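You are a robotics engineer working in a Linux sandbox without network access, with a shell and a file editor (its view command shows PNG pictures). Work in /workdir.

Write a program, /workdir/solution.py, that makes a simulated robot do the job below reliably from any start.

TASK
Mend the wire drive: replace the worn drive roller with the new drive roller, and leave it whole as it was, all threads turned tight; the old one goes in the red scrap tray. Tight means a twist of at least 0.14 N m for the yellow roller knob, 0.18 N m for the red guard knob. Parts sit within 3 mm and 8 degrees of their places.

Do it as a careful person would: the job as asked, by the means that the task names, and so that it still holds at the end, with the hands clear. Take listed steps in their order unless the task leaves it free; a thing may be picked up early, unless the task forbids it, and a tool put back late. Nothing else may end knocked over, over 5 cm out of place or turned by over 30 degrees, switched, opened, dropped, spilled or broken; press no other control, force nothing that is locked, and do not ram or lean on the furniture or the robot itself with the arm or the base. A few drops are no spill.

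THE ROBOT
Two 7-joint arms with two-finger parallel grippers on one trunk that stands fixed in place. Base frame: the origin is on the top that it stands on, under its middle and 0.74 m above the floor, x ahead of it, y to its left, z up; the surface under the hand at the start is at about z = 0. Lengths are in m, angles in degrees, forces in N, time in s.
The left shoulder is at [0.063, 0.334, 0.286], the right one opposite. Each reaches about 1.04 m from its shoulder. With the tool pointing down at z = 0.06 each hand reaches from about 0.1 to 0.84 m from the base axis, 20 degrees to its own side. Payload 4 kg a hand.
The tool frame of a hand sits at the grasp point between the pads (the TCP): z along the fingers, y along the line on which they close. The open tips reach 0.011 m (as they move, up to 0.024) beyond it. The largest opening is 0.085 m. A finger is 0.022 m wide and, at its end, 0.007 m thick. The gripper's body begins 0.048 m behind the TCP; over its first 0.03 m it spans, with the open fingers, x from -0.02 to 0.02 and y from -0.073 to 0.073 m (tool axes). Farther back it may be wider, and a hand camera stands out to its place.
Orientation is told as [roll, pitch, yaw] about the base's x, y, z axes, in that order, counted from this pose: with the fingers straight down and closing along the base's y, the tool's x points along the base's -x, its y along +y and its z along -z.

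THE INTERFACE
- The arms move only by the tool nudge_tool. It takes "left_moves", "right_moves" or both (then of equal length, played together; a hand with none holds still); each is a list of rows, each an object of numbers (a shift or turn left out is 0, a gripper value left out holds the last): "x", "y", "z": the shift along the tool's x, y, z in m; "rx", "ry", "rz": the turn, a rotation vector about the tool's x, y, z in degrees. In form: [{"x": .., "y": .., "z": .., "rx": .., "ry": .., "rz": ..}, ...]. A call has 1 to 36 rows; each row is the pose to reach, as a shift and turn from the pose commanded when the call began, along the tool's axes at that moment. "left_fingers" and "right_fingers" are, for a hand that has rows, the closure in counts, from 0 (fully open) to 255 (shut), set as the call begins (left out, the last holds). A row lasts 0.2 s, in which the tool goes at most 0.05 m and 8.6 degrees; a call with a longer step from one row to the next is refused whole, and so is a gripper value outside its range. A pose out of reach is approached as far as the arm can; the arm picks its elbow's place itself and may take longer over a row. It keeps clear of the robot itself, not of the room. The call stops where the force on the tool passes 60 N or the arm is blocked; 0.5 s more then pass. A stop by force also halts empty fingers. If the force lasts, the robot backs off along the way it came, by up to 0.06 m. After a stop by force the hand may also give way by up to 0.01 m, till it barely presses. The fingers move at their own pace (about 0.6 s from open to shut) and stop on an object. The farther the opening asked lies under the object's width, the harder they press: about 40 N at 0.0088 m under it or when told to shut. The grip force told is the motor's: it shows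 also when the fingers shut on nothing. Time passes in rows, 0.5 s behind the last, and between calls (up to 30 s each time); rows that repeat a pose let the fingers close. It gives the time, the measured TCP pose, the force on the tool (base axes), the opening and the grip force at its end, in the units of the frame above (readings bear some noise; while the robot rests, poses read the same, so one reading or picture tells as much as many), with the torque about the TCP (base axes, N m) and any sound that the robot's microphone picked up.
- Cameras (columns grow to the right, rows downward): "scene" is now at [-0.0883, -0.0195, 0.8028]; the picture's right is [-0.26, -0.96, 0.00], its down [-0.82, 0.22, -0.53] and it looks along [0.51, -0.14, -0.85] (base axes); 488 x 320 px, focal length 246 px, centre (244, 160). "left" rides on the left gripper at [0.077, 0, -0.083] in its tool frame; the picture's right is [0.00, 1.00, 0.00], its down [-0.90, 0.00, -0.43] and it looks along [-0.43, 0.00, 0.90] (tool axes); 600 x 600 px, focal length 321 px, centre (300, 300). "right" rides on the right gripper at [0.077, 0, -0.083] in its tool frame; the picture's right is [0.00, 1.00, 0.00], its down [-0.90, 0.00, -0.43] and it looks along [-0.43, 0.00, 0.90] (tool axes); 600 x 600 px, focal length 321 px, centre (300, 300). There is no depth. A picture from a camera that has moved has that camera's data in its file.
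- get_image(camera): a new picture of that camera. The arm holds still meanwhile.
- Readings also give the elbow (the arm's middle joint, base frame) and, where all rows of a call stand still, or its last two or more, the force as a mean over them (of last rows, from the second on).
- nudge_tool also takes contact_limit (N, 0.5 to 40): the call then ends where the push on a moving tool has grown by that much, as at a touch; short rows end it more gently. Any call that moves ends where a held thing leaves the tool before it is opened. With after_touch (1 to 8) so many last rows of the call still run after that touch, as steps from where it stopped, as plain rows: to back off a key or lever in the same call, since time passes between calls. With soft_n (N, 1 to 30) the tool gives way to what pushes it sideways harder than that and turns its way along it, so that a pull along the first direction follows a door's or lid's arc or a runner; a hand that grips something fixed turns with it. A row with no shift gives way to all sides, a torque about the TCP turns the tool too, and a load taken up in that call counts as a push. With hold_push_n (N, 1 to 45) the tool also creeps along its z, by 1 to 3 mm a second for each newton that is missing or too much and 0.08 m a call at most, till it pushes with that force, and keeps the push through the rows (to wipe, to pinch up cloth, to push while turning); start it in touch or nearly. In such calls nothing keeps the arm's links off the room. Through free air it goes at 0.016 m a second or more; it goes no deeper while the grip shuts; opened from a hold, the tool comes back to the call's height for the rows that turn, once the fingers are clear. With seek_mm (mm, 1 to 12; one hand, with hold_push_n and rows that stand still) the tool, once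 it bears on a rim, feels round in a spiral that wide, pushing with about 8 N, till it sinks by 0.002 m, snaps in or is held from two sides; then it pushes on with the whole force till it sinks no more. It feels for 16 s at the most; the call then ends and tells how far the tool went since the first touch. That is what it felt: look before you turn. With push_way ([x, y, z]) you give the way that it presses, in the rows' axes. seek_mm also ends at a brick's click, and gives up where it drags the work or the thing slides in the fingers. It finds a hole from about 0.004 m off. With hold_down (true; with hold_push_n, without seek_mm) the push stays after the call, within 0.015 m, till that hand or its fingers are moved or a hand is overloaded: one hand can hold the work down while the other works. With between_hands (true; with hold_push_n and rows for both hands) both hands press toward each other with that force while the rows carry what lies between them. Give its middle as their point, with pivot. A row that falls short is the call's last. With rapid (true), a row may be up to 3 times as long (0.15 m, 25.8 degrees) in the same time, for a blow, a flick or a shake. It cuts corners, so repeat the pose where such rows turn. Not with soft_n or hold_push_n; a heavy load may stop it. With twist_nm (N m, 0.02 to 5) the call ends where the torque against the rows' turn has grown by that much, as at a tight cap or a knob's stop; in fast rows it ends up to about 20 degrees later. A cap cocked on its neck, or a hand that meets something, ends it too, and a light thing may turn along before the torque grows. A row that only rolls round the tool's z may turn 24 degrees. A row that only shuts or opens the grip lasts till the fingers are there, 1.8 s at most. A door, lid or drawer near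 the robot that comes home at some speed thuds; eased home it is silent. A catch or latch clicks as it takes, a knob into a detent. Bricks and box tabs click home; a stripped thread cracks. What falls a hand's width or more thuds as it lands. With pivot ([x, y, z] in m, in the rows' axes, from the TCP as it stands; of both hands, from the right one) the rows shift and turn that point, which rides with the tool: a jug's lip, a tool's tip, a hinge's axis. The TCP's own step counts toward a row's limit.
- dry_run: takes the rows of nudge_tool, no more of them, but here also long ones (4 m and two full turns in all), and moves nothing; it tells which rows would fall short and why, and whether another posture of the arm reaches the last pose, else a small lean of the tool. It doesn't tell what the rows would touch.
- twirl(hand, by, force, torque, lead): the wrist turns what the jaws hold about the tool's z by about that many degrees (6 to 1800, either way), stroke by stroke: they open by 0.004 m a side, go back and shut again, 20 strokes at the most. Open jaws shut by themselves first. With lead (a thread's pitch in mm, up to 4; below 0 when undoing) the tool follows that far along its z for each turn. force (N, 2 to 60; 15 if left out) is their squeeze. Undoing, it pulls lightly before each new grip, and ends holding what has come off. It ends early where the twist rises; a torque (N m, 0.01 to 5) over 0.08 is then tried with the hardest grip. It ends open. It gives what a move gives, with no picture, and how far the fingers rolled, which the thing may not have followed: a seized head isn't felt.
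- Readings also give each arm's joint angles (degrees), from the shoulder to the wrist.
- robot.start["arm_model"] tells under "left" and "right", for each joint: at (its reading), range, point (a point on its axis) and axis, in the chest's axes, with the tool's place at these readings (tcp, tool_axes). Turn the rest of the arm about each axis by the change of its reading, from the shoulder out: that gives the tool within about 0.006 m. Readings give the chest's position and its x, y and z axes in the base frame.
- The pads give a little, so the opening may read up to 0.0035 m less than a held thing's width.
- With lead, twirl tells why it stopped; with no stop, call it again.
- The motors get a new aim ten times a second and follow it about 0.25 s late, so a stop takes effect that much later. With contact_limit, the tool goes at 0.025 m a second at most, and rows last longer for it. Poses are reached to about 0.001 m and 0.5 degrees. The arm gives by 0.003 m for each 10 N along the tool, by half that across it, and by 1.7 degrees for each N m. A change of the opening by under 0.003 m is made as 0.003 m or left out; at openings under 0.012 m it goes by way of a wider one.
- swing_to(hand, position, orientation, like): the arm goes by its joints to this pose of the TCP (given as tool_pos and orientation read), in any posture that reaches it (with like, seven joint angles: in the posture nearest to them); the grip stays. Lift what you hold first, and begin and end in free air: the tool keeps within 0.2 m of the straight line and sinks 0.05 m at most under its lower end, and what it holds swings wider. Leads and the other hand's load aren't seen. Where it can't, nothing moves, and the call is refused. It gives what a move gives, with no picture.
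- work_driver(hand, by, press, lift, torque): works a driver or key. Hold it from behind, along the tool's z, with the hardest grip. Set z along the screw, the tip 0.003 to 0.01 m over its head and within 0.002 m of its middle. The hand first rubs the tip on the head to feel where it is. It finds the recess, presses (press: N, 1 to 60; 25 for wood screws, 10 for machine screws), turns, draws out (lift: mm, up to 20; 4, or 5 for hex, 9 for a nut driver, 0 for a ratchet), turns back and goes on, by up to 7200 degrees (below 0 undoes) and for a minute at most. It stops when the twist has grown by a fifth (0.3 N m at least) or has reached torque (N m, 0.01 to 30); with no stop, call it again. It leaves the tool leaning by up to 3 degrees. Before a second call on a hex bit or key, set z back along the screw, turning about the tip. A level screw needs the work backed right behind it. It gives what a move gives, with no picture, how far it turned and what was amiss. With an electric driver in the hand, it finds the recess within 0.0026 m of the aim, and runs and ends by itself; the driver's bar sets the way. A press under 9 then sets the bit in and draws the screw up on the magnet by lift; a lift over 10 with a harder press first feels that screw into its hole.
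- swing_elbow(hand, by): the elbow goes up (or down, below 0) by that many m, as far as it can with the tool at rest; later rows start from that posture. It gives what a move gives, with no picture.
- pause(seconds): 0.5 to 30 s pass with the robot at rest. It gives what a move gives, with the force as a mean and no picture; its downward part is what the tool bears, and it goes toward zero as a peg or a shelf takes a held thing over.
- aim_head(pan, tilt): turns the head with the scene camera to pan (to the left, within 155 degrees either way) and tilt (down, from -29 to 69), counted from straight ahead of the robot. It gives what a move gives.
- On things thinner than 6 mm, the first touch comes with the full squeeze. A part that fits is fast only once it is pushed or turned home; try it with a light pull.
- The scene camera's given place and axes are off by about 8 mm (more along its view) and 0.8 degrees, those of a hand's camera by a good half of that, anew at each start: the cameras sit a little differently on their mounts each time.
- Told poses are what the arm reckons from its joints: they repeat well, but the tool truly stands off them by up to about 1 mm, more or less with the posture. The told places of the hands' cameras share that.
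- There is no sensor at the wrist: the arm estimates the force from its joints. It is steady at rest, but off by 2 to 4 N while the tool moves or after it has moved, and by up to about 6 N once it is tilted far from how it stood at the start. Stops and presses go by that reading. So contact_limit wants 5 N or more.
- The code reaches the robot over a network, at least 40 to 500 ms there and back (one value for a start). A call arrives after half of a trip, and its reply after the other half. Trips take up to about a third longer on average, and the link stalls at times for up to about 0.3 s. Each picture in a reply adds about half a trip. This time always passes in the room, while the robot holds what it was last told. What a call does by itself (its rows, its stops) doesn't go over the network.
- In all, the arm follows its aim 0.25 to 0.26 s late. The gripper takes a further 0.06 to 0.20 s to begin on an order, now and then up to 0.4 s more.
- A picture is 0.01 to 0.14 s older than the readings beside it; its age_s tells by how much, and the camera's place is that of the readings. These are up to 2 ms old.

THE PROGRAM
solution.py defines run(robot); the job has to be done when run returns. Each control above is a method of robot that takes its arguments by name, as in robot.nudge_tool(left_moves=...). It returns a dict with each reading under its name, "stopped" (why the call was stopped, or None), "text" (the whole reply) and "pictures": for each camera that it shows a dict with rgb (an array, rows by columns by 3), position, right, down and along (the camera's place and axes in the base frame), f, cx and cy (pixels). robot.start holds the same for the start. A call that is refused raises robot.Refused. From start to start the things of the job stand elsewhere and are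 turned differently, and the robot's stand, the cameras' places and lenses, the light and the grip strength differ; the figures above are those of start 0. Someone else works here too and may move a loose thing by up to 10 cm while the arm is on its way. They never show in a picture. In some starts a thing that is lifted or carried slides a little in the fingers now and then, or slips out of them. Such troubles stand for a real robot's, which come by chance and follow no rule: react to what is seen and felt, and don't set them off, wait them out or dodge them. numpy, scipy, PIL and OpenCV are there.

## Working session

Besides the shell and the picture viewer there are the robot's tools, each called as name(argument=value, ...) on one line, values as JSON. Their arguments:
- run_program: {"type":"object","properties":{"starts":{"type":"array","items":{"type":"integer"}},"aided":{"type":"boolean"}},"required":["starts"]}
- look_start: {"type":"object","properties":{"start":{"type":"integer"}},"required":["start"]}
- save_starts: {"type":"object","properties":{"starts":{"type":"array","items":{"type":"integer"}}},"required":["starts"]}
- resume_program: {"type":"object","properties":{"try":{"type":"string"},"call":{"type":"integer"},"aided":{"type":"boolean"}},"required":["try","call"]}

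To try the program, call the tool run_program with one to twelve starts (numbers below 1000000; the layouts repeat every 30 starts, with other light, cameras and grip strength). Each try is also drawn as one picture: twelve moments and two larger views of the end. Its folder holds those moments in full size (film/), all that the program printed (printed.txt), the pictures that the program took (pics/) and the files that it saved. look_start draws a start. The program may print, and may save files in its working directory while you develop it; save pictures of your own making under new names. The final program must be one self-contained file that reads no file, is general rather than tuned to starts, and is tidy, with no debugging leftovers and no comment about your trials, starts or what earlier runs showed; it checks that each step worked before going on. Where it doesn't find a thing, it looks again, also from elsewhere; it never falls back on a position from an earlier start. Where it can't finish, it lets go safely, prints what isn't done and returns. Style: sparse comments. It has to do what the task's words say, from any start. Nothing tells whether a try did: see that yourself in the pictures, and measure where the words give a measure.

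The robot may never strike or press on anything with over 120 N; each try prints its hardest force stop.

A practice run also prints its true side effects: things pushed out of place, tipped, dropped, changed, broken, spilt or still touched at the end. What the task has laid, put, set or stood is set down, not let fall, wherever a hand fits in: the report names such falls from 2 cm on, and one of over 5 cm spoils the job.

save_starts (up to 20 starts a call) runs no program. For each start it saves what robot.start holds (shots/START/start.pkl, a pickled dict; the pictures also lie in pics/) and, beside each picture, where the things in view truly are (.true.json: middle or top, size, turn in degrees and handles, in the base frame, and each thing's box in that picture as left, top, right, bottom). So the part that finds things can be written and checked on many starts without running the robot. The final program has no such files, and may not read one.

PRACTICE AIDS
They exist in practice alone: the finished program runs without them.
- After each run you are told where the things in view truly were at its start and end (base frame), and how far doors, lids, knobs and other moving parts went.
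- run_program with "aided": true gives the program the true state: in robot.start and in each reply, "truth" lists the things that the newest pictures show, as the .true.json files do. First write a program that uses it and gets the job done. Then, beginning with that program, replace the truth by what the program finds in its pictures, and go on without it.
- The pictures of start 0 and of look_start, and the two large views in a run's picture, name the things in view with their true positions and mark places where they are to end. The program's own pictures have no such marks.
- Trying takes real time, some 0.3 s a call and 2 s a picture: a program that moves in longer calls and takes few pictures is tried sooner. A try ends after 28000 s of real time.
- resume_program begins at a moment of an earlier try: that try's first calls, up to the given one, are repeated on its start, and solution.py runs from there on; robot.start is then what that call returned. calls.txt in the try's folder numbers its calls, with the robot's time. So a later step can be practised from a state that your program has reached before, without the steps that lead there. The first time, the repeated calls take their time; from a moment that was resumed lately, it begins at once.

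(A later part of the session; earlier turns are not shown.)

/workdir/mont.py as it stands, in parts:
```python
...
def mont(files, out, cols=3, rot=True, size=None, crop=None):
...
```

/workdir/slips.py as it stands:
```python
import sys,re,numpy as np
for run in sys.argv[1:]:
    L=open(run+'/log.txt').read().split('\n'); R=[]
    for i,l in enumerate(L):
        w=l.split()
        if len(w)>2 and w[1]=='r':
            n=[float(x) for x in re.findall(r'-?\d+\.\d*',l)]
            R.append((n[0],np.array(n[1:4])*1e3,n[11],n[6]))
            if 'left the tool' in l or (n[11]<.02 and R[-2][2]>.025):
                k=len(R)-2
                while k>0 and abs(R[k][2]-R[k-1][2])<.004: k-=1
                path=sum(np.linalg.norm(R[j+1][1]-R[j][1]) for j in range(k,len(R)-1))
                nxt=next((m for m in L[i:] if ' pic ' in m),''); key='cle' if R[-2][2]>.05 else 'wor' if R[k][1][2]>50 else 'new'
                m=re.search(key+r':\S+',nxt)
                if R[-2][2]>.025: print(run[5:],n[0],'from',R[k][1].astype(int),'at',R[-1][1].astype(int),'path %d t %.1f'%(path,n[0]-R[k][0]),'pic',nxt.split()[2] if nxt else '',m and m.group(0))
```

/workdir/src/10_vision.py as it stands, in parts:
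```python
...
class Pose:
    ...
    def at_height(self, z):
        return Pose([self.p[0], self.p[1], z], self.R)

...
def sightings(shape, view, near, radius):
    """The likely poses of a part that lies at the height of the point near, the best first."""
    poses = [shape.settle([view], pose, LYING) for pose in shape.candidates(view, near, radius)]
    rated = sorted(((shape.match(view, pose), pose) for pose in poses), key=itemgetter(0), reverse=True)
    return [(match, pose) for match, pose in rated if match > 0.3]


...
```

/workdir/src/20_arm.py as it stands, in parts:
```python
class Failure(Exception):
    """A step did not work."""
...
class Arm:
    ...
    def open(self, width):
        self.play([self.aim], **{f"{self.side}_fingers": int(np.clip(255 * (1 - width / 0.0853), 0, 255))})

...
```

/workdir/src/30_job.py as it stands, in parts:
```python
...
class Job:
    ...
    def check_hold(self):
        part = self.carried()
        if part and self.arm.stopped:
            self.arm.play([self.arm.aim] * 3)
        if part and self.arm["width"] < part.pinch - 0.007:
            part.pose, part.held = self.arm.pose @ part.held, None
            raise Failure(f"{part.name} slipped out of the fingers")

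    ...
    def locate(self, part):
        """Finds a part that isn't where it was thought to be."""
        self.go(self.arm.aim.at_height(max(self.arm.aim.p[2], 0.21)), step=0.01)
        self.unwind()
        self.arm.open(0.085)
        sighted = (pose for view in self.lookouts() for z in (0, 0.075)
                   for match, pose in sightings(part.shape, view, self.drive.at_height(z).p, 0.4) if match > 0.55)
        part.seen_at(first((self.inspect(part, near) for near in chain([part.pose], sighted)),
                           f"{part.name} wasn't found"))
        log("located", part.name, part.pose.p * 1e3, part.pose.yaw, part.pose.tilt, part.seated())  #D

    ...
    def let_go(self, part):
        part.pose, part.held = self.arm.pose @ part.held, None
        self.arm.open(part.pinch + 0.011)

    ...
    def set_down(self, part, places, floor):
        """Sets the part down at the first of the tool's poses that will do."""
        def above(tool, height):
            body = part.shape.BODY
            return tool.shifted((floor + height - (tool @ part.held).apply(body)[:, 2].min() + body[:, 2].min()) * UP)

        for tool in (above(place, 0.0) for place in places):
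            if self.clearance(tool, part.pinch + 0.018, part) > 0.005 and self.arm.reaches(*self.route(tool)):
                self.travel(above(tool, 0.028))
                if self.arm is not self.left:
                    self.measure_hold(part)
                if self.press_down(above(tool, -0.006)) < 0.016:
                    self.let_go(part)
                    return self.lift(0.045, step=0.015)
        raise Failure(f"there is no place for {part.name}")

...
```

```bash
cd /workdir; cat src/20_arm.py src/90_debug.py build.py x_seat.py x_drop.py lg.sh; ls runs | tail -30
```

```text
class Failure(Exception):
    """A step did not work."""


def first(findings, complaint):
    for finding in findings:
        if finding:
            return finding
    raise Failure(complaint)


def tool_pose(point, yaw, lean=0.0):
    return Pose(point, about_z(yaw) @ turn([0, lean * DEG, 0]) @ DOWN)


def heading(tool, mirror=1):
    """The tool's yaw, counted within the range of the right wrist, or mirrored, of the left."""
    return wrap(Pose(tool.p, tool.R @ DOWN).yaw + 141 * mirror) - 141 * mirror


class Arm:
    def __init__(self, robot, side):
        self.robot, self.side, self.mirror = robot, side, 1 if side == "right" else -1
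        self.lens, self.bias = None, np.zeros(3)
        self.take(robot.start)

    def __getitem__(self, reading):
        return self.reply[f"{self.side}_{reading}"]

    def agree_with(self, views):
        """Finds the camera's told place on the tool, and the steady error of the tool's own readings."""
        terms = np.vstack([np.hstack([view.tool.R, np.eye(3)[:, :2]]) for view in views])
        x = np.linalg.lstsq(terms, np.concatenate([view.told.p - view.tool.p for view in views]), rcond=None)[0]
        log("agree", x * 1e3)  #D
        turns = Rotation.from_matrix([view.tool.R.T @ view.told.R for view in views])
        self.lens, self.bias = Pose(x[:3], turns.mean().as_matrix()), np.append(x[3:], 0)
        self.pose, self.aim = self.pose.shifted(self.bias), self.aim.shifted(self.bias)

    def take(self, reply, aim=None):
        """Notes a reply. Rows count from the commanded pose, from which friction keeps the tool a little off."""
        self.reply, self.stopped = reply, reply.get("stopped")
        turned = Rotation.from_euler("xyz", self["orientation"], degrees=True).as_matrix()
        self.aim = self.pose = Pose(self["tool_pos"] + self.bias, turned @ DOWN)
        if aim and not self.stopped and np.linalg.norm(aim.p - self.pose.p) < 2.5 * MM:
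            off = Rotation.from_matrix(self.pose.R @ aim.R.T).as_rotvec()
            self.aim = aim.varied(0.4 * np.r_[self.pose.p - aim.p, off])
        note_reply(self)  #D

    def path(self, goals, step, swing):
        poses, start = [], self.aim
        wound = self.mirror * (self["joint angles"][6] - 135)
        wound += wrap(heading(start) - wound)
        for goal in goals:
            spin = wrap(heading(goal) - wound)
            if abs(spin) > 15:
                spin = heading(goal, self.mirror) - wound
            wound += spin
            rest = Rotation.from_matrix(about_z(-spin) @ goal.R @ start.R.T).as_rotvec()
            count = int(max(np.linalg.norm(goal.p - start.p) / step, (abs(spin) + np.linalg.norm(rest) / DEG) / swing)) + 1
            poses += [Pose(start.p + s * (goal.p - start.p), about_z(s * spin) @ turn(s * rest) @ start.R)
                      for s in np.arange(1, count + 1) / count]
            start = goal
        return poses

    def rows(self, poses):
        rows, last = [], np.zeros(3)
        for pose in poses:
            step = self.aim.inverse() @ pose
            short = Rotation.from_matrix(step.R).as_rotvec(degrees=True)
            last = min(short, short - 360 * unit(short), key=lambda way: np.linalg.norm(way - last))
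            rows.append(dict(zip(("x", "y", "z", "rx", "ry", "rz"), np.r_[step.p, last].tolist())))
        return rows

    def play(self, poses, **options):
        options[f"{self.side}_moves"] = self.rows(poses)
        self.take(self.robot.nudge_tool(**options), poses[-1])

    def move(self, *goals, step=0.03, **options):
        """Goes through the poses; tells whether it got to the last one."""
        poses = self.path(goals, step, 8.0) + [goals[-1]]
        for begin in range(0, len(poses), 20):
            stretch = poses[begin:begin + 20]
            self.play(stretch, **options)
            if self.stopped or np.linalg.norm(self.pose.p - stretch[-1].p) > 4 * MM:
                return False
        return True

    def retire(self):
        """Draws the hand up and back toward the trunk."""
        x, y, _ = self.aim.p
        self.move(Pose([min(x, 0.38), y, 0.4], self.aim.R))

    def reaches(self, *goals):
        try:
            reply = self.robot.dry_run(**{f"{self.side}_moves": self.rows(self.path(goals, 0.1, 25.0))})
        except self.robot.Refused:
            return False
        log("dry", goals[-1].p, heading(goals[-1]), reply["text"][:200])  #D
        return "fall short" not in reply["text"]

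    def open(self, width):
        self.play([self.aim], **{f"{self.side}_fingers": int(np.clip(255 * (1 - width / 0.0853), 0, 255))})

    def shut(self):
        self.open(0.0)

    def twirl(self, **options):
        self.take(self.robot.twirl(hand=self.side, **options))
        return self.stopped or ""

    def swing(self, point):
        """Goes to a point, fingers down, with the elbow up and the wrist unwound."""
        with suppress(self.robot.Refused):
            self.take(self.robot.swing_to(hand=self.side, position=list(map(float, point)), orientation=[0, 0, 0],
                                          like=[39, 15, 0, 100, 0, 60, 141]))


_state = {"t": 0, "n": 0, "file": None}


def log(*items):
    def text(x):
        if isinstance(x, np.ndarray):
            return np.array2string(x, precision=4 if np.abs(x).max() < 1 else 2, suppress_small=True)
        if isinstance(x, (float, np.floating)):
            return f"{x:.3f}"
        if isinstance(x, (list, tuple)):
            return "(" + " ".join(map(text, x)) + ")"
        return str(x)
    _state["file"] = _state["file"] or open("log.txt", "w", buffering=1)
    line = f"{_state['t']:7.1f} " + " ".join(map(text, items))
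    _state["file"].write(line + "\n")
    if items[0] in ("FAILURE", "located"):
        print(line[:100])


def note_reply(arm):
    r = arm.reply
    _state["t"] = r["t"]
    extra = [l for l in r["text"].split("\n") if not l.startswith(("t:", "left_", "right_", "chest", "head pan", "left joints", "right joints"))]
    log("   ", arm.side[0], arm["tool_pos"].__repr__(), arm["orientation"].__repr__(), "F", arm["ft_force"].__repr__(), "Tz", arm["ft_torque"][2].__repr__(),
        "w", arm["width"].__repr__(), "J", [round(a) for a in arm["joint angles"]], " | ".join(extra)[:400])


def note_truth(job, reply):
    _state["n"] += 1
    log("  pic", _state["n"], [f"{t['name'][:3]}:{[round(1e3*c) for c in t['centre']]},{t['yaw']:.0f},{t['tilt']}".replace(" ", "") for t in reply.get("truth", [])
                 if "centre" in t and any(k in t["name"] for k in ("guard", "roller"))])


class Logged:
    def __init__(self, robot):
        self._robot = robot

    def __getattr__(self, name):
        return getattr(self._robot, name)

    def get_image(self, **options):
        reply = self._robot.get_image(**options)
        note_truth(None, reply)
        return reply
import glob, sys
final = 'final' in sys.argv
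out = ''
for f in sorted(glob.glob('/workdir/src/*.py')):
    if final and 'debug' in f: continue
    for l in open(f):
        if final and l.rstrip().endswith('#D'): continue
        out += l
for extra in sys.argv[1:]:
    if extra.endswith('.py'): out += '\n\n' + open(extra).read()
open('/workdir/solution.py', 'w').write(out)
compile(out, 'solution.py', 'exec'); print(len(out.split('\n')), 'lines')
_log = log
def log(*items):
    if items[0] in ("FAILURE",):
        items = (items[0].lower() + ":",) + items[1:]
    _log(*items)

def run(robot):
    robot = Logged(robot); job = Job(robot); job.survey()
    red, yellow, guard, worn, new = job.parts
    def cycles(part, count):
        place = None
        for k in range(count):
            log("===== cycle", part.name, k)
            try:
                tool = part.grip(part.seat, job.drive.yaw - 90 * (part is guard))
                job.arm.open(part.width + 0.012)
                job.travel(tool.shifted(0.01 * UP) if k else tool.shifted(0.035 * UP))
                job.press_down(tool, 8); job.arm.shut(); part.held = job.arm.pose.inverse() @ part.seat; part.pinch = job.arm["width"]
                job.lift(0.032, step=0.005)
                place = place or (part.grip(*next(job.free_places(part))) if part is guard or k % 2 else tool_pose(job.tray.p + [0.05, 0, .14], 0))
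                job.travel(place.shifted(0.028 * UP))
                place = place if part is guard else None
                job.mount(part)
            except Failure as f:
                log("SLIP", f)
                def fail_first(part, _take=job.take):
                    del job.take
                    raise Failure("slipped")
                job.take = fail_first
                try:
                    job.persist(part, job.mount, Part.seated)
                except Failure as f:
                    print("GAVE UP", part.name, k, f); log("GAVE UP", f); job.stand_clear(); return part.pose.p[2] < 0.05
        job.persist(part, job.park, Part.on_table)
        return True
    job.persist(red, job.park, Part.on_table)
    if cycles(guard, 12):
        job.persist(yellow, job.park, Part.on_table)
        cycles(worn, 36)
    job.stand_clear()
_log = log
def log(*items):
    if items[0] in ("FAILURE", "located"):
        items = (items[0].lower() + ":",) + items[1:]
    _log(*items)

def run(robot):
    robot = Logged(robot); job = Job(robot); job.survey()
    red, yellow, guard, worn, new = job.parts
    rng = np.random.default_rng(int(job.new.pose.p[0] * 1e5))
    def cycles(part, count):
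        for k in range(count):
            once = [True]
            def put(part):
                if once:
                    once.clear()
                    job.go(job.arm.aim.varied(np.array([rng.normal() * .004, rng.normal() * .004, rng.uniform(0, .05), 0, 0, rng.normal() * .08])))
                    job.let_go(part)
                    raise Failure("DROPPED")
                job.park(part)
            log("===== drop", part.name, k)
            try:
                job.persist(part, put, Part.on_table)
                job.persist(part, job.mount, Part.seated)
            except Failure as f:
                print("GAVE UP", part.name, k, f); log("GAVE UP", f); job.stand_clear(); return False
        job.persist(part, job.park, Part.on_table)
        return True
    job.persist(red, job.park, Part.on_table)
    if cycles(guard, 6):
        job.persist(yellow, job.park, Part.on_table)
        if cycles(worn, 5):
            job.persist(new, job.mount, Part.seated)
            cycles(new, 3)
    job.stand_clear()
#!/bin/bash
# lg.sh run pattern : short view of a log
grep -v " dry " runs/$1/log.txt | grep -E "${2:-.}" | cut -c1-${3:-200}
016_start10
016_start17
016_start2
016_start3
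016_start4
016_start6
016_start7
016_start8
016_start9
017_start4
017_start8
018_start4
018_start8
019_start10
019_start11
019_start12
019_start8
020_start13
020_start14
021_start10
021_start16
021_start4
021_start8
022_start16
023_start16
024_start12
024_start16
025_start10
025_start4
025_start8
```

```bash
cd /workdir; ./lg.sh 025_start10 "." 220 | awk '$1>1540 && $1<1580' | head -40; python slips.py runs/025_start* runs/021_start* | cut -c1-200
```

```text
 1543.1     r [0.3747, -0.1657, 0.14] [-0.1, 0.1, 0.0] F [2.0, 1.3, -0.9] Tz -0.13 w 0.04 J (-7 28 -46 116 27 47 125) 
 1543.1   pic 116 (new:[192,-150,6],137,0 cle:[252,11,6],-90,0 yel:[396,69,9],0,0 red:[375,-15,9],-11,0 wor:[375,-166,121],-90,0)
 1543.1 hold the worn roller [ 0.13 -0.21 25.6 ] 0.937 0.805
 1545.5     r [0.3754, -0.1652, 0.1284] [-0.1, 0.1, -0.6] F [1.4, 0.3, -0.7] Tz -0.21 w 0.04 J (-6 29 -45 117 29 45 123) 
 1545.5   pic 117 (new:[192,-150,6],137,0 cle:[252,11,6],-90,0 yel:[396,69,9],0,0 red:[375,-15,9],-11,0 wor:[376,-165,109],-90,0)
 1545.5 hold the worn roller [-0.03 -0.26 25.6 ] 0.339 0.836
 1549.6     r [0.3753, -0.1646, 0.1015] [0.0, 0.1, -0.1] F [1.1, 0.1, 1.9] Tz -0.12 w 0.04 J (-3 32 -42 119 32 41 120) stopped in row 12 (right hand): the force on the tool changed by as much as was asked; the commanded 
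 1551.1     r [0.3753, -0.1646, 0.1015] [0.0, 0.1, -0.1] F [1.2, 0.2, 1.6] Tz -0.12 w 0.04 J (-3 32 -42 119 32 41 120) 
 1551.1 slip_on the worn roller -0.099
 1552.5     r [0.3754, -0.1648, 0.1018] [0.1, 0.0, -0.1] F [1.7, -1.2, 1.0] Tz -0.05 w 0.0508 J (-3 32 -42 119 32 41 120) 
 1554.5     r [0.3748, -0.1644, 0.1369] [0.0, 0.0, -0.1] F [0.7, -0.6, -1.9] Tz -0.17 w 0.0508 J (-7 28 -46 117 28 47 124) 
 1554.5   pic 118 (new:[192,-150,6],137,0 cle:[252,11,6],-90,0 yel:[396,69,9],0,0 red:[375,-15,9],-11,0 wor:[375,-165,82],-90,0)
 1554.5 rise the worn roller [-0.0581  0.385   0.6876] -0.944 0.768
 1554.5 ===== cycle the worn roller 8
 1556.3     r [0.3747, -0.1644, 0.1366] [0.0, 0.1, -0.1] F [0.6, -0.7, -1.9] Tz -0.17 w 0.0508 J (-7 28 -46 117 28 47 124) 
 1557.7     r [0.3751, -0.1656, 0.1111] [0.0, 0.1, -0.1] F [1.0, -1.1, 0.8] Tz -0.33 w 0.0508 J (-4 31 -44 119 31 43 121) 
 1559.6     r [0.3757, -0.1648, 0.1019] [0.2, 0.0, 0.4] F [0.2, -1.2, 1.9] Tz -0.16 w 0.0508 J (-4 32 -42 119 33 41 120) 
 1561.7     r [0.3752, -0.1654, 0.1007] [0.0, -0.3, 0.5] F [0.2, -1.7, 1.0] Tz -0.25 w 0.04 J (-3 32 -42 120 33 40 120) 
 1563.3     r [0.3749, -0.165, 0.1192] [0.1, -0.3, 0.5] F [0.8, 0.2, -1.8] Tz -0.08 w 0.0056 J (-5 30 -45 118 30 44 122) stopped in row 5 (right hand): the held thing left the tool; the commanded pose is now the measured
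 1564.8     r [0.375, -0.165, 0.1192] [0.1, -0.3, 0.5] F [1.4, -0.4, -1.8] Tz -0.07 w 0.0056 J (-5 30 -45 118 30 44 122) 
 1564.8 SLIP the worn roller slipped out of the fingers
 1564.8 failure: slipped
 1566.5     r [0.3744, -0.1654, 0.1206] [0.5, 0.0, 0.5] F [1.3, 0.5, -1.6] Tz -0.1 w 0.0056 J (-6 30 -45 118 30 44 123) stops so far: 1, the hardest at 68 N | stopped in row 4 (right hand): the force on the tool passed i
 1566.5 failure: the arm didn't get there (stopped in row 4 (right hand): the force on the tool passed its limit at 68 N (the readings are from after the stop); the commanded pose is now the measured one)
 1568.1     r [0.3744, -0.1655, 0.1209] [0.7, 0.2, 0.5] F [1.7, -0.5, -1.6] Tz -0.14 w 0.0056 J (-6 30 -46 118 30 44 123) stops so far: 2, the hardest at 68 N | stopped in row 4 (right hand): the force on the tool passed
 1568.1 failure: the arm didn't get there (stopped in row 4 (right hand): the force on the tool passed its limit at 66 N (the readings are from after the stop); the commanded pose is now the measured one)
 1569.8     r [0.3754, -0.1652, 0.1236] [1.2, 0.5, 0.3] F [2.1, -0.6, 6.1] Tz -0.2 w 0.0 J (-8 30 -46 118 29 44 124) stops so far: 3, the hardest at 110 N | stopped in row 4 (right hand): the force on the tool passed its
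 1569.8 failure: the arm didn't get there (stopped in row 4 (right hand): the force on the tool passed its limit at 110 N (the readings are from after the stop); the commanded pose is now the measured one)
 1572.7     r [0.3741, -0.1654, 0.2078] [1.1, 0.6, 0.4] F [0.7, -0.1, -1.5] Tz -0.24 w 0.0 J (-15 22 -55 110 19 58 133) stops so far: 3, the hardest at 110 N
 1574.2     r [0.3742, -0.1648, 0.2602] [1.1, 0.7, 0.4] F [0.1, -0.1, -1.4] Tz -0.31 w 0.0 J (-19 18 -58 104 15 67 137) stops so far: 3, the hardest at 110 N
 1578.0     r [0.3432, -0.165, 0.2802] [-0.2, 0.1, 0.3] F [1.7, -1.0, -1.8] Tz -0.26 w 0.0 J (30 5 0 107 0 69 150) stops so far: 3, the hardest at 110 N
 1579.7     r [0.3434, -0.1651, 0.2798] [-0.2, 0.1, -0.2] F [1.6, -0.9, -2.0] Tz -0.34 w 0.0853 J (30 5 0 107 0 69 150) stops so far: 3, the hardest at 110 N
025_start10 370.4 from [ 375 -165  125] at [305 -66 168] path 497 t 11.6 pic 21 cle:[285,-27,6],-85,0
025_start10 544.2 from [ 375 -165  125] at [ 375 -165  143] path 18 t 1.6 pic 42 cle:[375,-166,108],-90,0
025_start10 644.6 from [ 375 -165  125] at [267 -12 168] path 229 t 6.4 pic 51 cle:[311,-50,10],-112,171
025_start10 1336.8 from [ 375 -165  101] at [ 375 -165  133] path 32 t 2.3 pic 98 wor:[375,-165,82],-90,0)
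025_start10 1563.3 from [ 375 -165  100] at [ 374 -165  119] path 18 t 1.6 pic 119 wor:[375,-165,82],-89,0)
025_start10 1988.0 from [ 375 -165  101] at [ 308 -144  168] path 373 t 12.6 pic 158 wor:[297,-140,6],-162,0)
025_start4 501.3 from [ 375 -115  125] at [ 375 -114  145] path 20 t 1.4 pic 38 cle:[375,-115,108],-90,0
025_start4 651.4 from [ 375 -115  125] at [281   8 168] path 198 t 5.1 pic 53 cle:[298,-5,10],-84,9
025_start4 1027.0 from [ 374 -114  100] at [ 374 -114  131] path 30 t 1.8 pic 80 wor:[375,-115,82],-90,0)
025_start4 1085.0 from [ 375 -114  100] at [ 375 -115  133] path 32 t 2.0 pic 86 wor:[375,-115,82],-90,0)
025_start4 1168.6 from [ 375 -114  101] at [ 390 -271  167] path 223 t 5.2 pic 95 wor:[-1575,113,-734],-75,0)
025_start8 548.1 from [ 375 -165  125] at [ 299 -109  167] path 528 t 9.9 pic 48 cle:[264,-82,6],-82,0
025_start8 594.5 from [264 -81  22] at [264 -81 168] path 145 t 4.1 pic 55 cle:[290,-92,6],-111,180
025_start8 1782.4 from [ 375 -165  101] at [ 375 -165  133] path 31 t 1.8 pic 182 wor:[375,-165,82],-90,0)
025_start8 1816.0 from [ 375 -165  101] at [ 375 -164  133] path 32 t 2.0 pic 185 wor:[375,-165,82],-90,0)
021_start10 331.9 from [ 375 -165  125] at [ 375 -164  147] path 21 t 1.7 pic 18 cle:[375,-165,108],-90,0
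021_start10 333.4 from [ 375 -164  147] at [ 375 -164  146] path 0 t 1.5 pic 18 wor:[375,-165,82],-90,0)
021_start10 572.0 from [ 374 -165  125] at [ 375 -165  185] path 60 t 4.2 pic 39 cle:[375,-165,108],-90,0
021_start10 1002.8 from [ 375 -165  125] at [ 376 -165  158] path 653 t 13.4 pic 78 cle:[157,-189,14],-162,173
021_start4 320.7 from [ 374 -114  125] at [250  47 185] path 264 t 6.4 pic 18 None
021_start4 641.9 from [213  96  27] at [203 112 184] path 206 t 11.9 pic  None
021_start8 396.8 from [ 375 -165  125] at [ 288 -100  185] path 544 t 10.4 pic 27 cle:[262,-75,6],-84,0
021_start8 595.5 from [ 375 -165  125] at [245 -67 185] path 491 t 10.0 pic 55 cle:[197,-37,6],-93,0
021_start8 934.0 from [ 374 -165  125] at [202 -36 161] path 414 t 8.8 pic 101 None
```

View /workdir/start0/pics/000_scene.png

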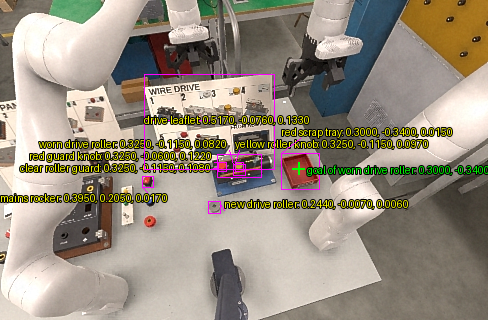

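```bash
cd /workdir; python - <<'E'
import re
p='src/30_job.py'; s=open(p).read()
s=s.replace('''            part.pose, part.held = self.arm.pose @ part.held, None
            raise Failure(f"{part.name} slipped out of the fingers")''','''            self.let_go(part)
            raise Failure(f"{part.name} slipped out of the fingers")''')
s=s.replace('''                   for match, pose in sightings(part.shape, view, self.drive.at_height(z).p, 0.4) if match > 0.55)''','''                   for match, pose in sightings(part.shape, view, part.pose.at_height(z).p, 0.3) if match > 0.55)''')
open(p,'w').write(s)
E
python build.py
```

```text
1239 lines
```

run_program(starts=[121,125,129,133,137,141,145,149])

```text
start 121: the program ran to its end; ended at 1198 s after 305 calls; force stops 0; side effects: none; picture: runs/026_start121/film.png
truly, at the start (base frame, m): new drive roller middle [0.358, 0.024, 0.006], turned -10.0 degrees; clear roller guard middle [0.375, -0.165, 0.108], turned -90.0 degrees; yellow roller knob middle [0.375, -0.165, 0.097], turned -90.0 degrees; red guard knob middle [0.375, -0.11, 0.122], turned -90.0 degrees; worn drive roller middle [0.375, -0.165, 0.082], turned -90.0 degrees; red scrap tray top [0.35, -0.39, 0.004], turned -90.0 degrees; drive leaflet middle [0.582, -0.155, 0.133], turned -88.0 degrees; red scrap tray middle [0.35, -0.39, 0.015], turned -90.0 degrees; mains rocker middle [0.445, 0.155, 0.017], turned -110.0 degrees; blue pointer knob middle [0.367, 0.155, 0.011], turned -130.0 degrees; red cable socket middle [0.29, 0.155, 0.017], turned -90.0 degrees; yellow lamp lens middle [0.42, 0.23, 0.019], turned -90.0 degrees; green lamp lens middle [0.375, 0.23, 0.019], turned -90.0 degrees
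truly, at the end (base frame, m): new drive roller middle [0.375, -0.165, 0.082], turned 90.0 degrees; clear roller guard middle [0.375, -0.166, 0.108], turned -90.0 degrees; yellow roller knob middle [0.375, -0.165, 0.097], turned 88.0 degrees; red guard knob middle [0.375, -0.11, 0.123], turned 32.0 degrees; worn drive roller middle [0.359, -0.391, 0.01], turned -90.0 degrees; red scrap tray top [0.35, -0.39, 0.004], turned -90.0 degrees; drive leaflet middle [0.582, -0.155, 0.133], turned -88.0 degrees; blue pointer knob middle [0.367, 0.155, 0.011], turned -130.0 degrees; mains rocker middle [0.445, 0.155, 0.017], turned -110.0 degrees; red cable socket middle [0.29, 0.155, 0.017], turned -90.0 degrees; red scrap tray middle [0.35, -0.39, 0.015], turned -90.0 degrees; panel leaflet middle [0.629, 0.415, 0.133], turned -90.0 degrees; green lamp lens middle [0.375, 0.23, 0.019], turned -90.0 degrees; panel fuse middle [0.33, 0.23, 0.023], turned 180.0 degrees; yellow lamp lens middle [0.42, 0.23, 0.019], turned -90.0 degrees
Done: the new roller is fitted, both knobs are tight and the worn roller is in the tray.

start 125: the program ran to its end; ended at 1217 s after 301 calls; force stops 0; side effects: none; picture: runs/026_start125/film.png
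truly, at the start (base frame, m): new drive roller middle [0.198, -0.027, 0.006], turned 173.0 degrees; clear roller guard middle [0.275, -0.115, 0.108], turned -90.0 degrees; yellow roller knob middle [0.275, -0.115, 0.097], turned -90.0 degrees; red guard knob middle [0.275, -0.06, 0.122], turned -90.0 degrees; worn drive roller middle [0.275, -0.115, 0.082], turned -90.0 degrees; red scrap tray top [0.25, -0.34, 0.004], turned -90.0 degrees; drive leaflet middle [0.478, -0.216, 0.133], turned -89.0 degrees; red scrap tray middle [0.25, -0.34, 0.015], turned -90.0 degrees; mains rocker middle [0.345, 0.205, 0.017], turned -110.0 degrees
truly, at the end (base frame, m): new drive roller middle [0.275, -0.115, 0.082], turned -179.0 degrees; clear roller guard middle [0.275, -0.114, 0.108], turned -90.0 degrees; yellow roller knob middle [0.275, -0.115, 0.097], turned -14.0 degrees; red guard knob middle [0.275, -0.06, 0.123], turned 67.0 degrees; worn drive roller middle [0.263, -0.339, 0.01], turned -96.0 degrees; red scrap tray top [0.251, -0.34, 0.004], turned -90.0 degrees; drive leaflet middle [0.478, -0.216, 0.133], turned -89.0 degrees; panel leaflet middle [0.529, 0.465, 0.133], turned -90.0 degrees; blue pointer knob middle [0.267, 0.205, 0.011], turned -130.0 degrees; mains rocker middle [0.345, 0.205, 0.017], turned -110.0 degrees; red cable socket middle [0.19, 0.205, 0.017], turned -90.0 degrees; red scrap tray middle [0.251, -0.34, 0.015], turned -90.0 degrees; yellow lamp lens middle [0.32, 0.28, 0.019], turned -90.0 degrees; green lamp lens middle [0.275, 0.28, 0.019], turned -90.0 degrees
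Done: the new roller is fitted, both knobs are tight and the worn roller is in the tray.

start 129: the program ran to its end; ended at 1197 s after 318 calls; force stops 0; side effects: none; picture: runs/026_start129/film.png
truly, at the start (base frame, m): new drive roller middle [0.127, 0.103, 0.006], turned -112.0 degrees; clear roller guard middle [0.325, -0.115, 0.108], turned -90.0 degrees; yellow roller knob middle [0.325, -0.115, 0.097], turned -90.0 degrees; red guard knob middle [0.325, -0.06, 0.122], turned -90.0 degrees; worn drive roller middle [0.325, -0.115, 0.082], turned -90.0 degrees; red scrap tray top [0.3, -0.34, 0.004], turned -90.0 degrees; drive leaflet middle [0.509, -0.077, 0.133], turned -90.0 degrees; red scrap tray middle [0.3, -0.34, 0.015], turned -90.0 degrees; mains rocker middle [0.395, 0.205, 0.017], turned -110.0 degrees; blue pointer knob middle [0.317, 0.205, 0.011], turned -130.0 degrees; yellow lamp lens middle [0.37, 0.28, 0.019], turned -90.0 degrees; red cable socket middle [0.24, 0.205, 0.017], turned -90.0 degrees; green lamp lens middle [0.325, 0.28, 0.019], turned -90.0 degrees
truly, at the end (base frame, m): new drive roller middle [0.325, -0.115, 0.082], turned -90.0 degrees; clear roller guard middle [0.325, -0.115, 0.108], turned -90.0 degrees; yellow roller knob middle [0.325, -0.115, 0.097], turned -151.0 degrees; red guard knob middle [0.325, -0.06, 0.123], turned 75.0 degrees; worn drive roller middle [0.311, -0.341, 0.01], turned -90.0 degrees; red scrap tray top [0.3, -0.34, 0.004], turned -90.0 degrees; drive leaflet middle [0.509, -0.077, 0.133], turned -90.0 degrees; panel leaflet middle [0.579, 0.465, 0.133], turned -90.0 degrees; blue pointer knob middle [0.317, 0.205, 0.011], turned -130.0 degrees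; mains rocker middle [0.395, 0.205, 0.017], turned -110.0 degrees; red cable socket middle [0.24, 0.205, 0.017], turned -90.0 degrees; red scrap tray middle [0.3, -0.34, 0.015], turned -90.0 degrees; yellow lamp lens middle [0.37, 0.28, 0.019], turned -90.0 degrees; green lamp lens middle [0.325, 0.28, 0.019], turned -90.0 degrees; panel fuse middle [0.28, 0.28, 0.023], turned 180.0 degrees
  315.1 FAILURE the guard slipped out of the fingers
  339.9 located the guard [ 326.47 -116.1   102.  ] 0.291 0.000 True
  637.9 FAILURE the new roller isn't seen on the table
  657.1 located the new roller [134.28   1.9    0.  ] -21.895 0.000 False
Done: the new roller is fitted, both knobs are tight and the worn roller is in the tray.

start 133: the program ran to its end; ended at 1172 s after 284 calls; force stops 0; side effects: none; picture: runs/026_start133/film.png
truly, at the start (base frame, m): new drive roller middle [0.35, 0.052, 0.006], turned 179.0 degrees; clear roller guard middle [0.325, -0.115, 0.108], turned -90.0 degrees; yellow roller knob middle [0.325, -0.115, 0.097], turned -90.0 degrees; red guard knob middle [0.325, -0.06, 0.122], turned -90.0 degrees; red scrap tray top [0.3, -0.34, 0.004], turned -90.0 degrees; drive leaflet middle [0.56, -0.144, 0.133], turned -90.0 degrees; red scrap tray middle [0.3, -0.34, 0.015], turned -90.0 degrees; mains rocker middle [0.395, 0.205, 0.017], turned -110.0 degrees; blue pointer knob middle [0.317, 0.205, 0.011], turned -130.0 degrees
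truly, at the end (base frame, m): new drive roller middle [0.325, -0.115, 0.082], turned -90.0 degrees; clear roller guard middle [0.325, -0.115, 0.108], turned -90.0 degrees; yellow roller knob middle [0.325, -0.115, 0.097], turned 13.0 degrees; red guard knob middle [0.325, -0.06, 0.123], turned 57.0 degrees; worn drive roller middle [0.312, -0.34, 0.01], turned -90.0 degrees; red scrap tray top [0.3, -0.34, 0.004], turned -90.0 degrees; drive leaflet middle [0.56, -0.144, 0.133], turned -90.0 degrees; panel leaflet middle [0.579, 0.465, 0.133], turned -90.0 degrees; blue pointer knob middle [0.317, 0.205, 0.011], turned -130.0 degrees; mains rocker middle [0.395, 0.205, 0.017], turned -110.0 degrees; red cable socket middle [0.24, 0.205, 0.017], turned -90.0 degrees; red scrap tray middle [0.3, -0.34, 0.015], turned -90.0 degrees
Done: the new roller is fitted, both knobs are tight and the worn roller is in the tray.

start 137: the program ran to its end; ended at 1229 s after 304 calls; force stops 0; side effects: none; picture: runs/026_start137/film.png
truly, at the start (base frame, m): new drive roller middle [0.135, -0.036, 0.006], turned 127.0 degrees; clear roller guard middle [0.275, -0.165, 0.108], turned -90.0 degrees; yellow roller knob middle [0.275, -0.165, 0.097], turned -90.0 degrees; red guard knob middle [0.275, -0.11, 0.122], turned -90.0 degrees; worn drive roller middle [0.275, -0.165, 0.082], turned -90.0 degrees; red scrap tray top [0.25, -0.39, 0.004], turned -90.0 degrees; drive leaflet middle [0.456, -0.235, 0.133], turned -89.0 degrees; red scrap tray middle [0.25, -0.39, 0.015], turned -90.0 degrees; mains rocker middle [0.345, 0.155, 0.017], turned -110.0 degrees
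truly, at the end (base frame, m): new drive roller middle [0.275, -0.165, 0.082], turned -179.0 degrees; clear roller guard middle [0.276, -0.164, 0.108], turned -90.0 degrees; yellow roller knob middle [0.275, -0.165, 0.097], turned -58.0 degrees; red guard knob middle [0.275, -0.11, 0.123], turned 79.0 degrees; worn drive roller middle [0.261, -0.387, 0.01], turned -91.0 degrees; red scrap tray top [0.251, -0.39, 0.004], turned -90.0 degrees; drive leaflet middle [0.456, -0.235, 0.133], turned -89.0 degrees; panel leaflet middle [0.529, 0.415, 0.133], turned -90.0 degrees; blue pointer knob middle [0.267, 0.155, 0.011], turned -130.0 degrees; mains rocker middle [0.345, 0.155, 0.017], turned -110.0 degrees; red cable socket middle [0.19, 0.155, 0.017], turned -90.0 degrees; red scrap tray middle [0.251, -0.39, 0.015], turned -90.0 degrees; green lamp lens middle [0.275, 0.23, 0.019], turned -90.0 degrees; yellow lamp lens middle [0.32, 0.23, 0.019], turned -90.0 degrees
  919.1 FAILURE the guard slipped out of the fingers
  937.1 located the guard [239.53  39.44   0.  ] 76.992 0.000 False
Done: the new roller is fitted, both knobs are tight and the worn roller is in the tray.

start 141: the program ran to its end; ended at 1214 s after 283 calls; force stops 0; side effects: none; picture: runs/026_start141/film.png
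truly, at the start (base frame, m): new drive roller middle [0.239, 0.102, 0.006], turned -137.0 degrees; clear roller guard middle [0.325, -0.115, 0.108], turned -90.0 degrees; yellow roller knob middle [0.325, -0.115, 0.097], turned -90.0 degrees; red guard knob middle [0.325, -0.06, 0.122], turned -90.0 degrees; worn drive roller middle [0.325, -0.115, 0.082], turned -90.0 degrees; red scrap tray top [0.3, -0.34, 0.004], turned -90.0 degrees; drive leaflet middle [0.519, -0.143, 0.133], turned -81.0 degrees; mains rocker middle [0.395, 0.205, 0.017], turned -110.0 degrees; red scrap tray middle [0.3, -0.34, 0.015], turned -90.0 degrees; blue pointer knob middle [0.317, 0.205, 0.011], turned -130.0 degrees
truly, at the end (base frame, m): new drive roller middle [0.325, -0.115, 0.082], turned -90.0 degrees; clear roller guard middle [0.325, -0.115, 0.108], turned -90.0 degrees; yellow roller knob middle [0.325, -0.115, 0.097], turned 45.0 degrees; red guard knob middle [0.325, -0.06, 0.123], turned 75.0 degrees; worn drive roller middle [0.313, -0.34, 0.01], turned -90.0 degrees; red scrap tray top [0.3, -0.34, 0.004], turned -90.0 degrees; drive leaflet middle [0.519, -0.143, 0.133], turned -81.0 degrees; panel leaflet middle [0.579, 0.465, 0.133], turned -90.0 degrees; blue pointer knob middle [0.317, 0.205, 0.011], turned -130.0 degrees; mains rocker middle [0.395, 0.205, 0.017], turned -110.0 degrees; red cable socket middle [0.24, 0.205, 0.017], turned -90.0 degrees; red scrap tray middle [0.3, -0.34, 0.015], turned -90.0 degrees; yellow lamp lens middle [0.37, 0.28, 0.019], turned -90.0 degrees; green lamp lens middle [0.325, 0.28, 0.019], turned -90.0 degrees; panel fuse middle [0.28, 0.28, 0.023], turned 180.0 degrees
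Done: the new roller is fitted, both knobs are tight and the worn roller is in the tray.

start 145: the program ran to its end; ended at 1130 s after 307 calls; force stops 0; side effects: none; picture: runs/026_start145/film.png
truly, at the start (base frame, m): new drive roller middle [0.244, -0.059, 0.006], turned -4.0 degrees; clear roller guard middle [0.325, -0.115, 0.108], turned -90.0 degrees; yellow roller knob middle [0.325, -0.115, 0.097], turned -90.0 degrees; red guard knob middle [0.325, -0.06, 0.122], turned -90.0 degrees; worn drive roller middle [0.325, -0.115, 0.082], turned -90.0 degrees; red scrap tray top [0.3, -0.34, 0.004], turned -90.0 degrees; drive leaflet middle [0.544, -0.188, 0.133], turned -86.0 degrees; mains rocker middle [0.395, 0.205, 0.017], turned -110.0 degrees; red scrap tray middle [0.3, -0.34, 0.015], turned -90.0 degrees; blue pointer knob middle [0.317, 0.205, 0.011], turned -130.0 degrees
truly, at the end (base frame, m): new drive roller middle [0.325, -0.115, 0.082], turned 0.0 degrees; clear roller guard middle [0.325, -0.114, 0.108], turned -90.0 degrees; yellow roller knob middle [0.325, -0.115, 0.097], turned -104.0 degrees; red guard knob middle [0.325, -0.06, 0.123], turned 60.0 degrees; worn drive roller middle [0.313, -0.339, 0.01], turned -90.0 degrees; red scrap tray top [0.3, -0.34, 0.004], turned -90.0 degrees; drive leaflet middle [0.544, -0.188, 0.133], turned -86.0 degrees; panel leaflet middle [0.579, 0.465, 0.133], turned -90.0 degrees; blue pointer knob middle [0.317, 0.205, 0.011], turned -130.0 degrees; mains rocker middle [0.395, 0.205, 0.017], turned -110.0 degrees; red cable socket middle [0.24, 0.205, 0.017], turned -90.0 degrees; red scrap tray middle [0.3, -0.34, 0.015], turned -90.0 degrees; yellow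 lamp lens middle [0.37, 0.28, 0.019], turned -90.0 degrees; green lamp lens middle [0.325, 0.28, 0.019], turned -90.0 degrees; panel fuse middle [0.28, 0.28, 0.023], turned 180.0 degrees
Done: the new roller is fitted, both knobs are tight and the worn roller is in the tray.

start 149: the program ran to its end; ended at 1189 s after 273 calls; force stops 0; side effects: none; picture: runs/026_start149/film.png
truly, at the start (base frame, m): new drive roller middle [0.254, -0.092, 0.006], turned 121.0 degrees; clear roller guard middle [0.375, -0.115, 0.108], turned -90.0 degrees; yellow roller knob middle [0.375, -0.115, 0.097], turned -90.0 degrees; red guard knob middle [0.375, -0.06, 0.122], turned -90.0 degrees; worn drive roller middle [0.375, -0.115, 0.082], turned -90.0 degrees; red scrap tray top [0.35, -0.34, 0.004], turned -90.0 degrees; red scrap tray middle [0.35, -0.34, 0.015], turned -90.0 degrees; drive leaflet middle [0.579, -0.096, 0.133], turned -83.0 degrees; mains rocker middle [0.445, 0.205, 0.017], turned -110.0 degrees
truly, at the end (base frame, m): new drive roller middle [0.374, -0.115, 0.082], turned 90.0 degrees; clear roller guard middle [0.375, -0.115, 0.108], turned -90.0 degrees; yellow roller knob middle [0.375, -0.115, 0.097], turned 74.0 degrees; red guard knob middle [0.375, -0.06, 0.123], turned 76.0 degrees; worn drive roller middle [0.364, -0.339, 0.01], turned -90.0 degrees; red scrap tray top [0.35, -0.34, 0.004], turned -90.0 degrees; drive leaflet middle [0.579, -0.096, 0.133], turned -83.0 degrees; blue pointer knob middle [0.367, 0.205, 0.011], turned -130.0 degrees; mains rocker middle [0.445, 0.205, 0.017], turned -110.0 degrees; red cable socket middle [0.29, 0.205, 0.017], turned -90.0 degrees; red scrap tray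 middle [0.35, -0.34, 0.015], turned -90.0 degrees; panel leaflet middle [0.629, 0.465, 0.133], turned -90.0 degrees; green lamp lens middle [0.375, 0.28, 0.019], turned -90.0 degrees; panel fuse middle [0.33, 0.28, 0.023], turned 180.0 degrees; yellow lamp lens middle [0.42, 0.28, 0.019], turned -90.0 degrees
Done: the new roller is fitted, both knobs are tight and the worn roller is in the tray.
```

View /workdir/runs/026_start137/film.png

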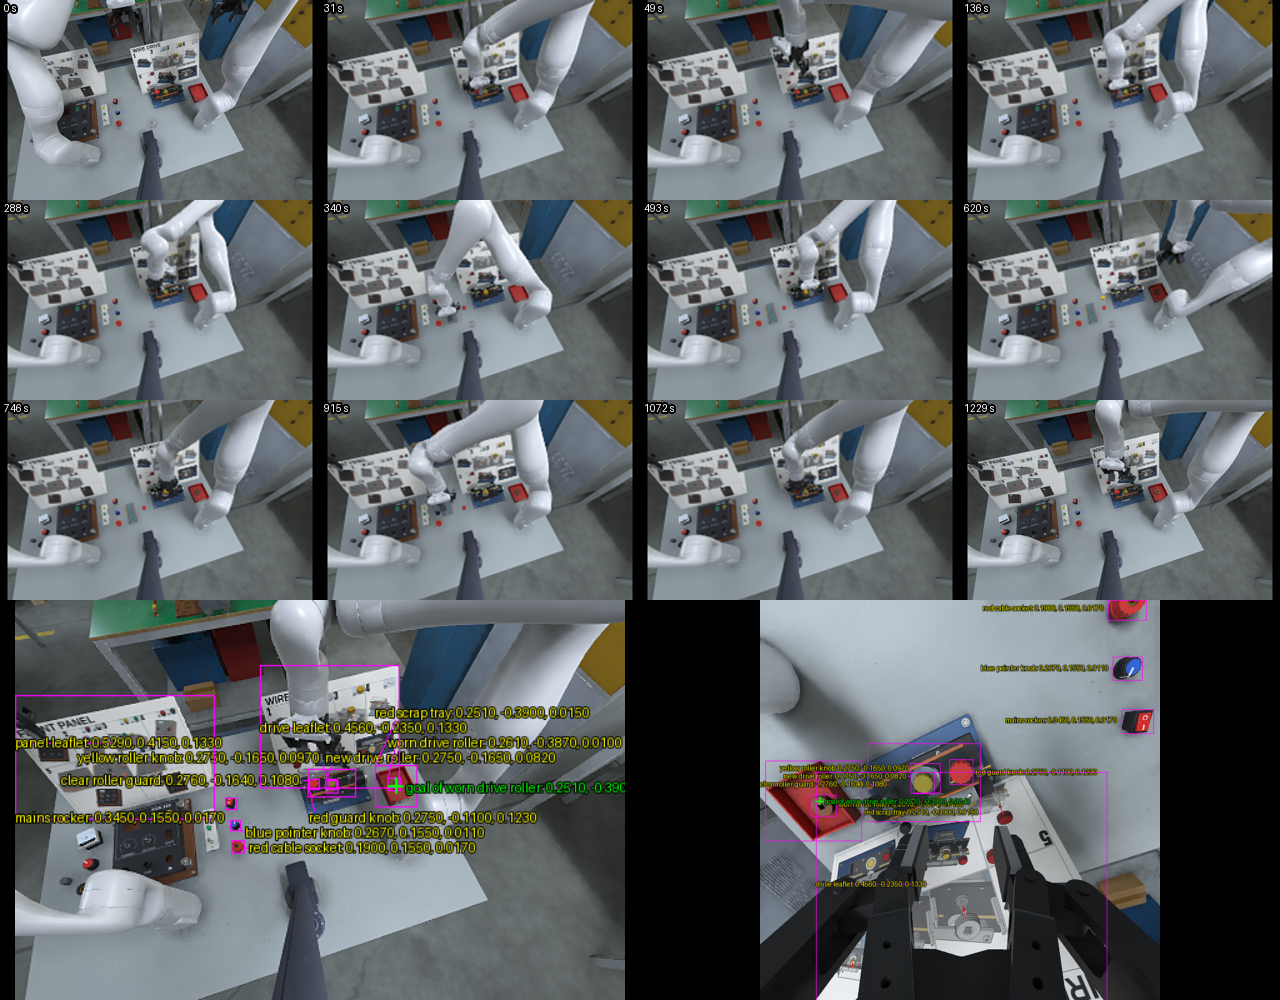

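```bash
cd /workdir; ls runs/026_start137 runs/026_start137/film view | head -120 | tr '\n' ' '; cat runs/026_start137/printed.txt
```

```text
runs/026_start137: calls.txt film film.png log.txt pics printed.txt solution.py  runs/026_start137/film: 00_0s.png 01_31s.png 02_49s.png 03_136s.png 04_288s.png 05_340s.png 06_493s.png 07_620s.png 08_746s.png 09_915s.png 10_1072s.png 11_1229s.png  view: a.png b.png c.png scenes0.png scenes1.png scenes2.png   919.1 FAILURE the guard slipped out of the fingers
  937.1 located the guard [239.53  39.44   0.  ] 76.992 0.000 False
Done: the new roller is fitted, both knobs are tight and the worn roller is in the tray.
```

```bash
cd /workdir; cat dev.py | head -60; ls runs/026_start137/pics | head -12; ls runs/026_start137/pics | wc -l; ls runs | head -20 | tr '\n' ' '; cat mont.py
```

```text
import json, glob, numpy as np
from PIL import Image
def load(f):
    d = json.load(open(f.replace('.png', '.json')))
    d = {k: (np.array(v) if isinstance(v, list) else v) for k, v in d.items()}
    d['rgb'] = np.array(Image.open(f).convert('RGB')); d['file'] = f
    return d
def pics(run, cam='right'):
    return [load(f) for f in sorted(glob.glob(f'{run}/pics/*_{cam}.png'))]
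def truth(s):
    T = {}
    for c in ['scene', 'left', 'right']:
        for t in json.load(open(f'shots/{s%30}/pics/000_{c}.true.json'))['things']:
            if 'centre' in t: T[t['name']] = t
    return T

def overlay(view, items, crop=None, zoom=3, centre=None, half=90):
    import cv2
    if centre is None: centre = view.project(items[0][1].p)
    c = np.round(centre).astype(int)
    im = np.clip(view.rgb, 0, 255).astype(np.uint8)
    im = cv2.copyMakeBorder(im, 400, 400, 400, 400, cv2.BORDER_CONSTANT)
    x0, y0 = np.clip(c, -100, 700) - half
    im = cv2.resize(im[y0+400:y0+400+2*half, x0+400:x0+400+2*half], None, fx=zoom, fy=zoom, interpolation=cv2.INTER_CUBIC)
    for shape, pose in items:
        pts, _ = shape.outline(view, pose)
        for u, v in view.project(pose.apply(pts)):
            cv2.circle(im, (int(round((u-x0+.5)*zoom-.5)), int(round((v-y0+.5)*zoom-.5))), 1, (0, 255, 0), -1)
    return im[::-1, ::-1]
def sheet(ims, out, cols=3):
    h = max(i.shape[0] for i in ims); w = max(i.shape[1] for i in ims)
    M = np.zeros((h*((len(ims)+cols-1)//cols), w*min(cols,len(ims)), 3), np.uint8)
    for k, i in enumerate(ims): M[h*(k//cols):h*(k//cols)+i.shape[0], w*(k%cols):w*(k%cols)+i.shape[1]] = i
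    Image.fromarray(M).save(out)
def runcam(run, G):
    import re
    P = pics(run)[1:]
    cam = G['Camera'](P[0])
    d = G['find_drive'](G['View'](P[0], cam))
    V = [G['View'](p, cam) for p in P[:8]]
    f = G['calibrate'](cam, V, d)
    return cam, f, [None] + [G['View'](p, cam) for p in P]
CAM = np.array([[0, 1, 0], [-.9, 0, -.43], [-.43, 0, .9]]).T
def toolof(view, G):
    a = np.arctan2(.43, .9); R = np.array([[0, 1, 0], [-np.cos(a), 0, -np.sin(a)], [-np.sin(a), 0, np.cos(a)]]).T
    return view.told @ G['Pose']([.077, 0, -.083], R).inverse()
def events(run):
    import re
    n=0; tr=''
    for l in open(run+'/log.txt'):
        w=l.split()
        if len(w)>2 and w[1]=='pic': n=int(w[2]); tr=l
        elif len(w)>4 and w[1] in('hold','spot','rise'):
            name=w[3]; key={'guard':'cle'}.get(name,name[:3])
            m=re.search(key+r':\[(-?\d+),(-?\d+),(-?\d+)\],(-?\d+),(\d+)',tr)
            yield n,w[1],name,l,(list(map(float,m.groups())) if m else None)
def tools(run, G):
    import re
    from scipy.spatial.transform import Rotation
    out=[None]
000_left.json
000_left.png
000_right.json
000_right.png
000_scene.json
000_scene.png
008_right.json
008_right.png
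010_right.json
010_right.png
013_right.json
013_right.png
158
002_start1 004_start0 005_start0 006_start0 007_start0 008_start0 009_start0 010_start0 011_start10 011_start14 011_start17 011_start22 011_start3 011_start6 012_start0 012_start5 013_start0 013_start5 014_start0 014_start5 import sys
from PIL import Image, ImageDraw
def mont(files, out, cols=3, rot=True, size=None, crop=None):
    ims=[]
    for f in files:
        im=Image.open(f).convert('RGB')
        if crop: im=im.crop(crop)
        if rot and 'scene' not in f: im=im.rotate(180)
        if size: im=im.resize((size,int(size*im.height/im.width)),Image.LANCZOS)
        ImageDraw.Draw(im).text((3,3),f.split('/')[-1],fill=(0,255,255))
        ims.append(im)
    w=max(i.width for i in ims);h=max(i.height for i in ims)
    rows=(len(ims)+cols-1)//cols
    M=Image.new('RGB',(w*min(cols,len(ims)),h*rows))
    for i,im in enumerate(ims): M.paste(im,(w*(i%cols),h*(i//cols)))
    M.save(out)
if __name__=='__main__':
    mont(sys.argv[2:],sys.argv[1])
```

```bash
cd /workdir; for r in 002_start1 004_start0 005_start0; do echo $r; ls runs/$r/pics/*.png | xargs -n1 basename | tr '\n' ' '; echo; done; python -c "
from mont import mont; import glob
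mont(sorted(glob.glob('runs/002_start1/pics/*.png'))[3:9] or sorted(glob.glob('runs/004_start0/pics/*.png'))[3:9],'view/a.png',3,size=400)"
```

```text
002_start1
000_left.png 000_right.png 000_scene.png 
004_start0
000_left.png 000_right.png 000_scene.png 003_right.png 006_right.png 008_right.png 010_right.png 012_right.png 015_right.png 017_right.png 019_right.png 022_right.png 024_right.png 026_right.png 028_right.png 032_right.png 036_right.png 041_right.png 
005_start0
000_left.png 000_right.png 000_scene.png 005_right.png 007_right.png 010_right.png 013_right.png 016_right.png 019_right.png 
```

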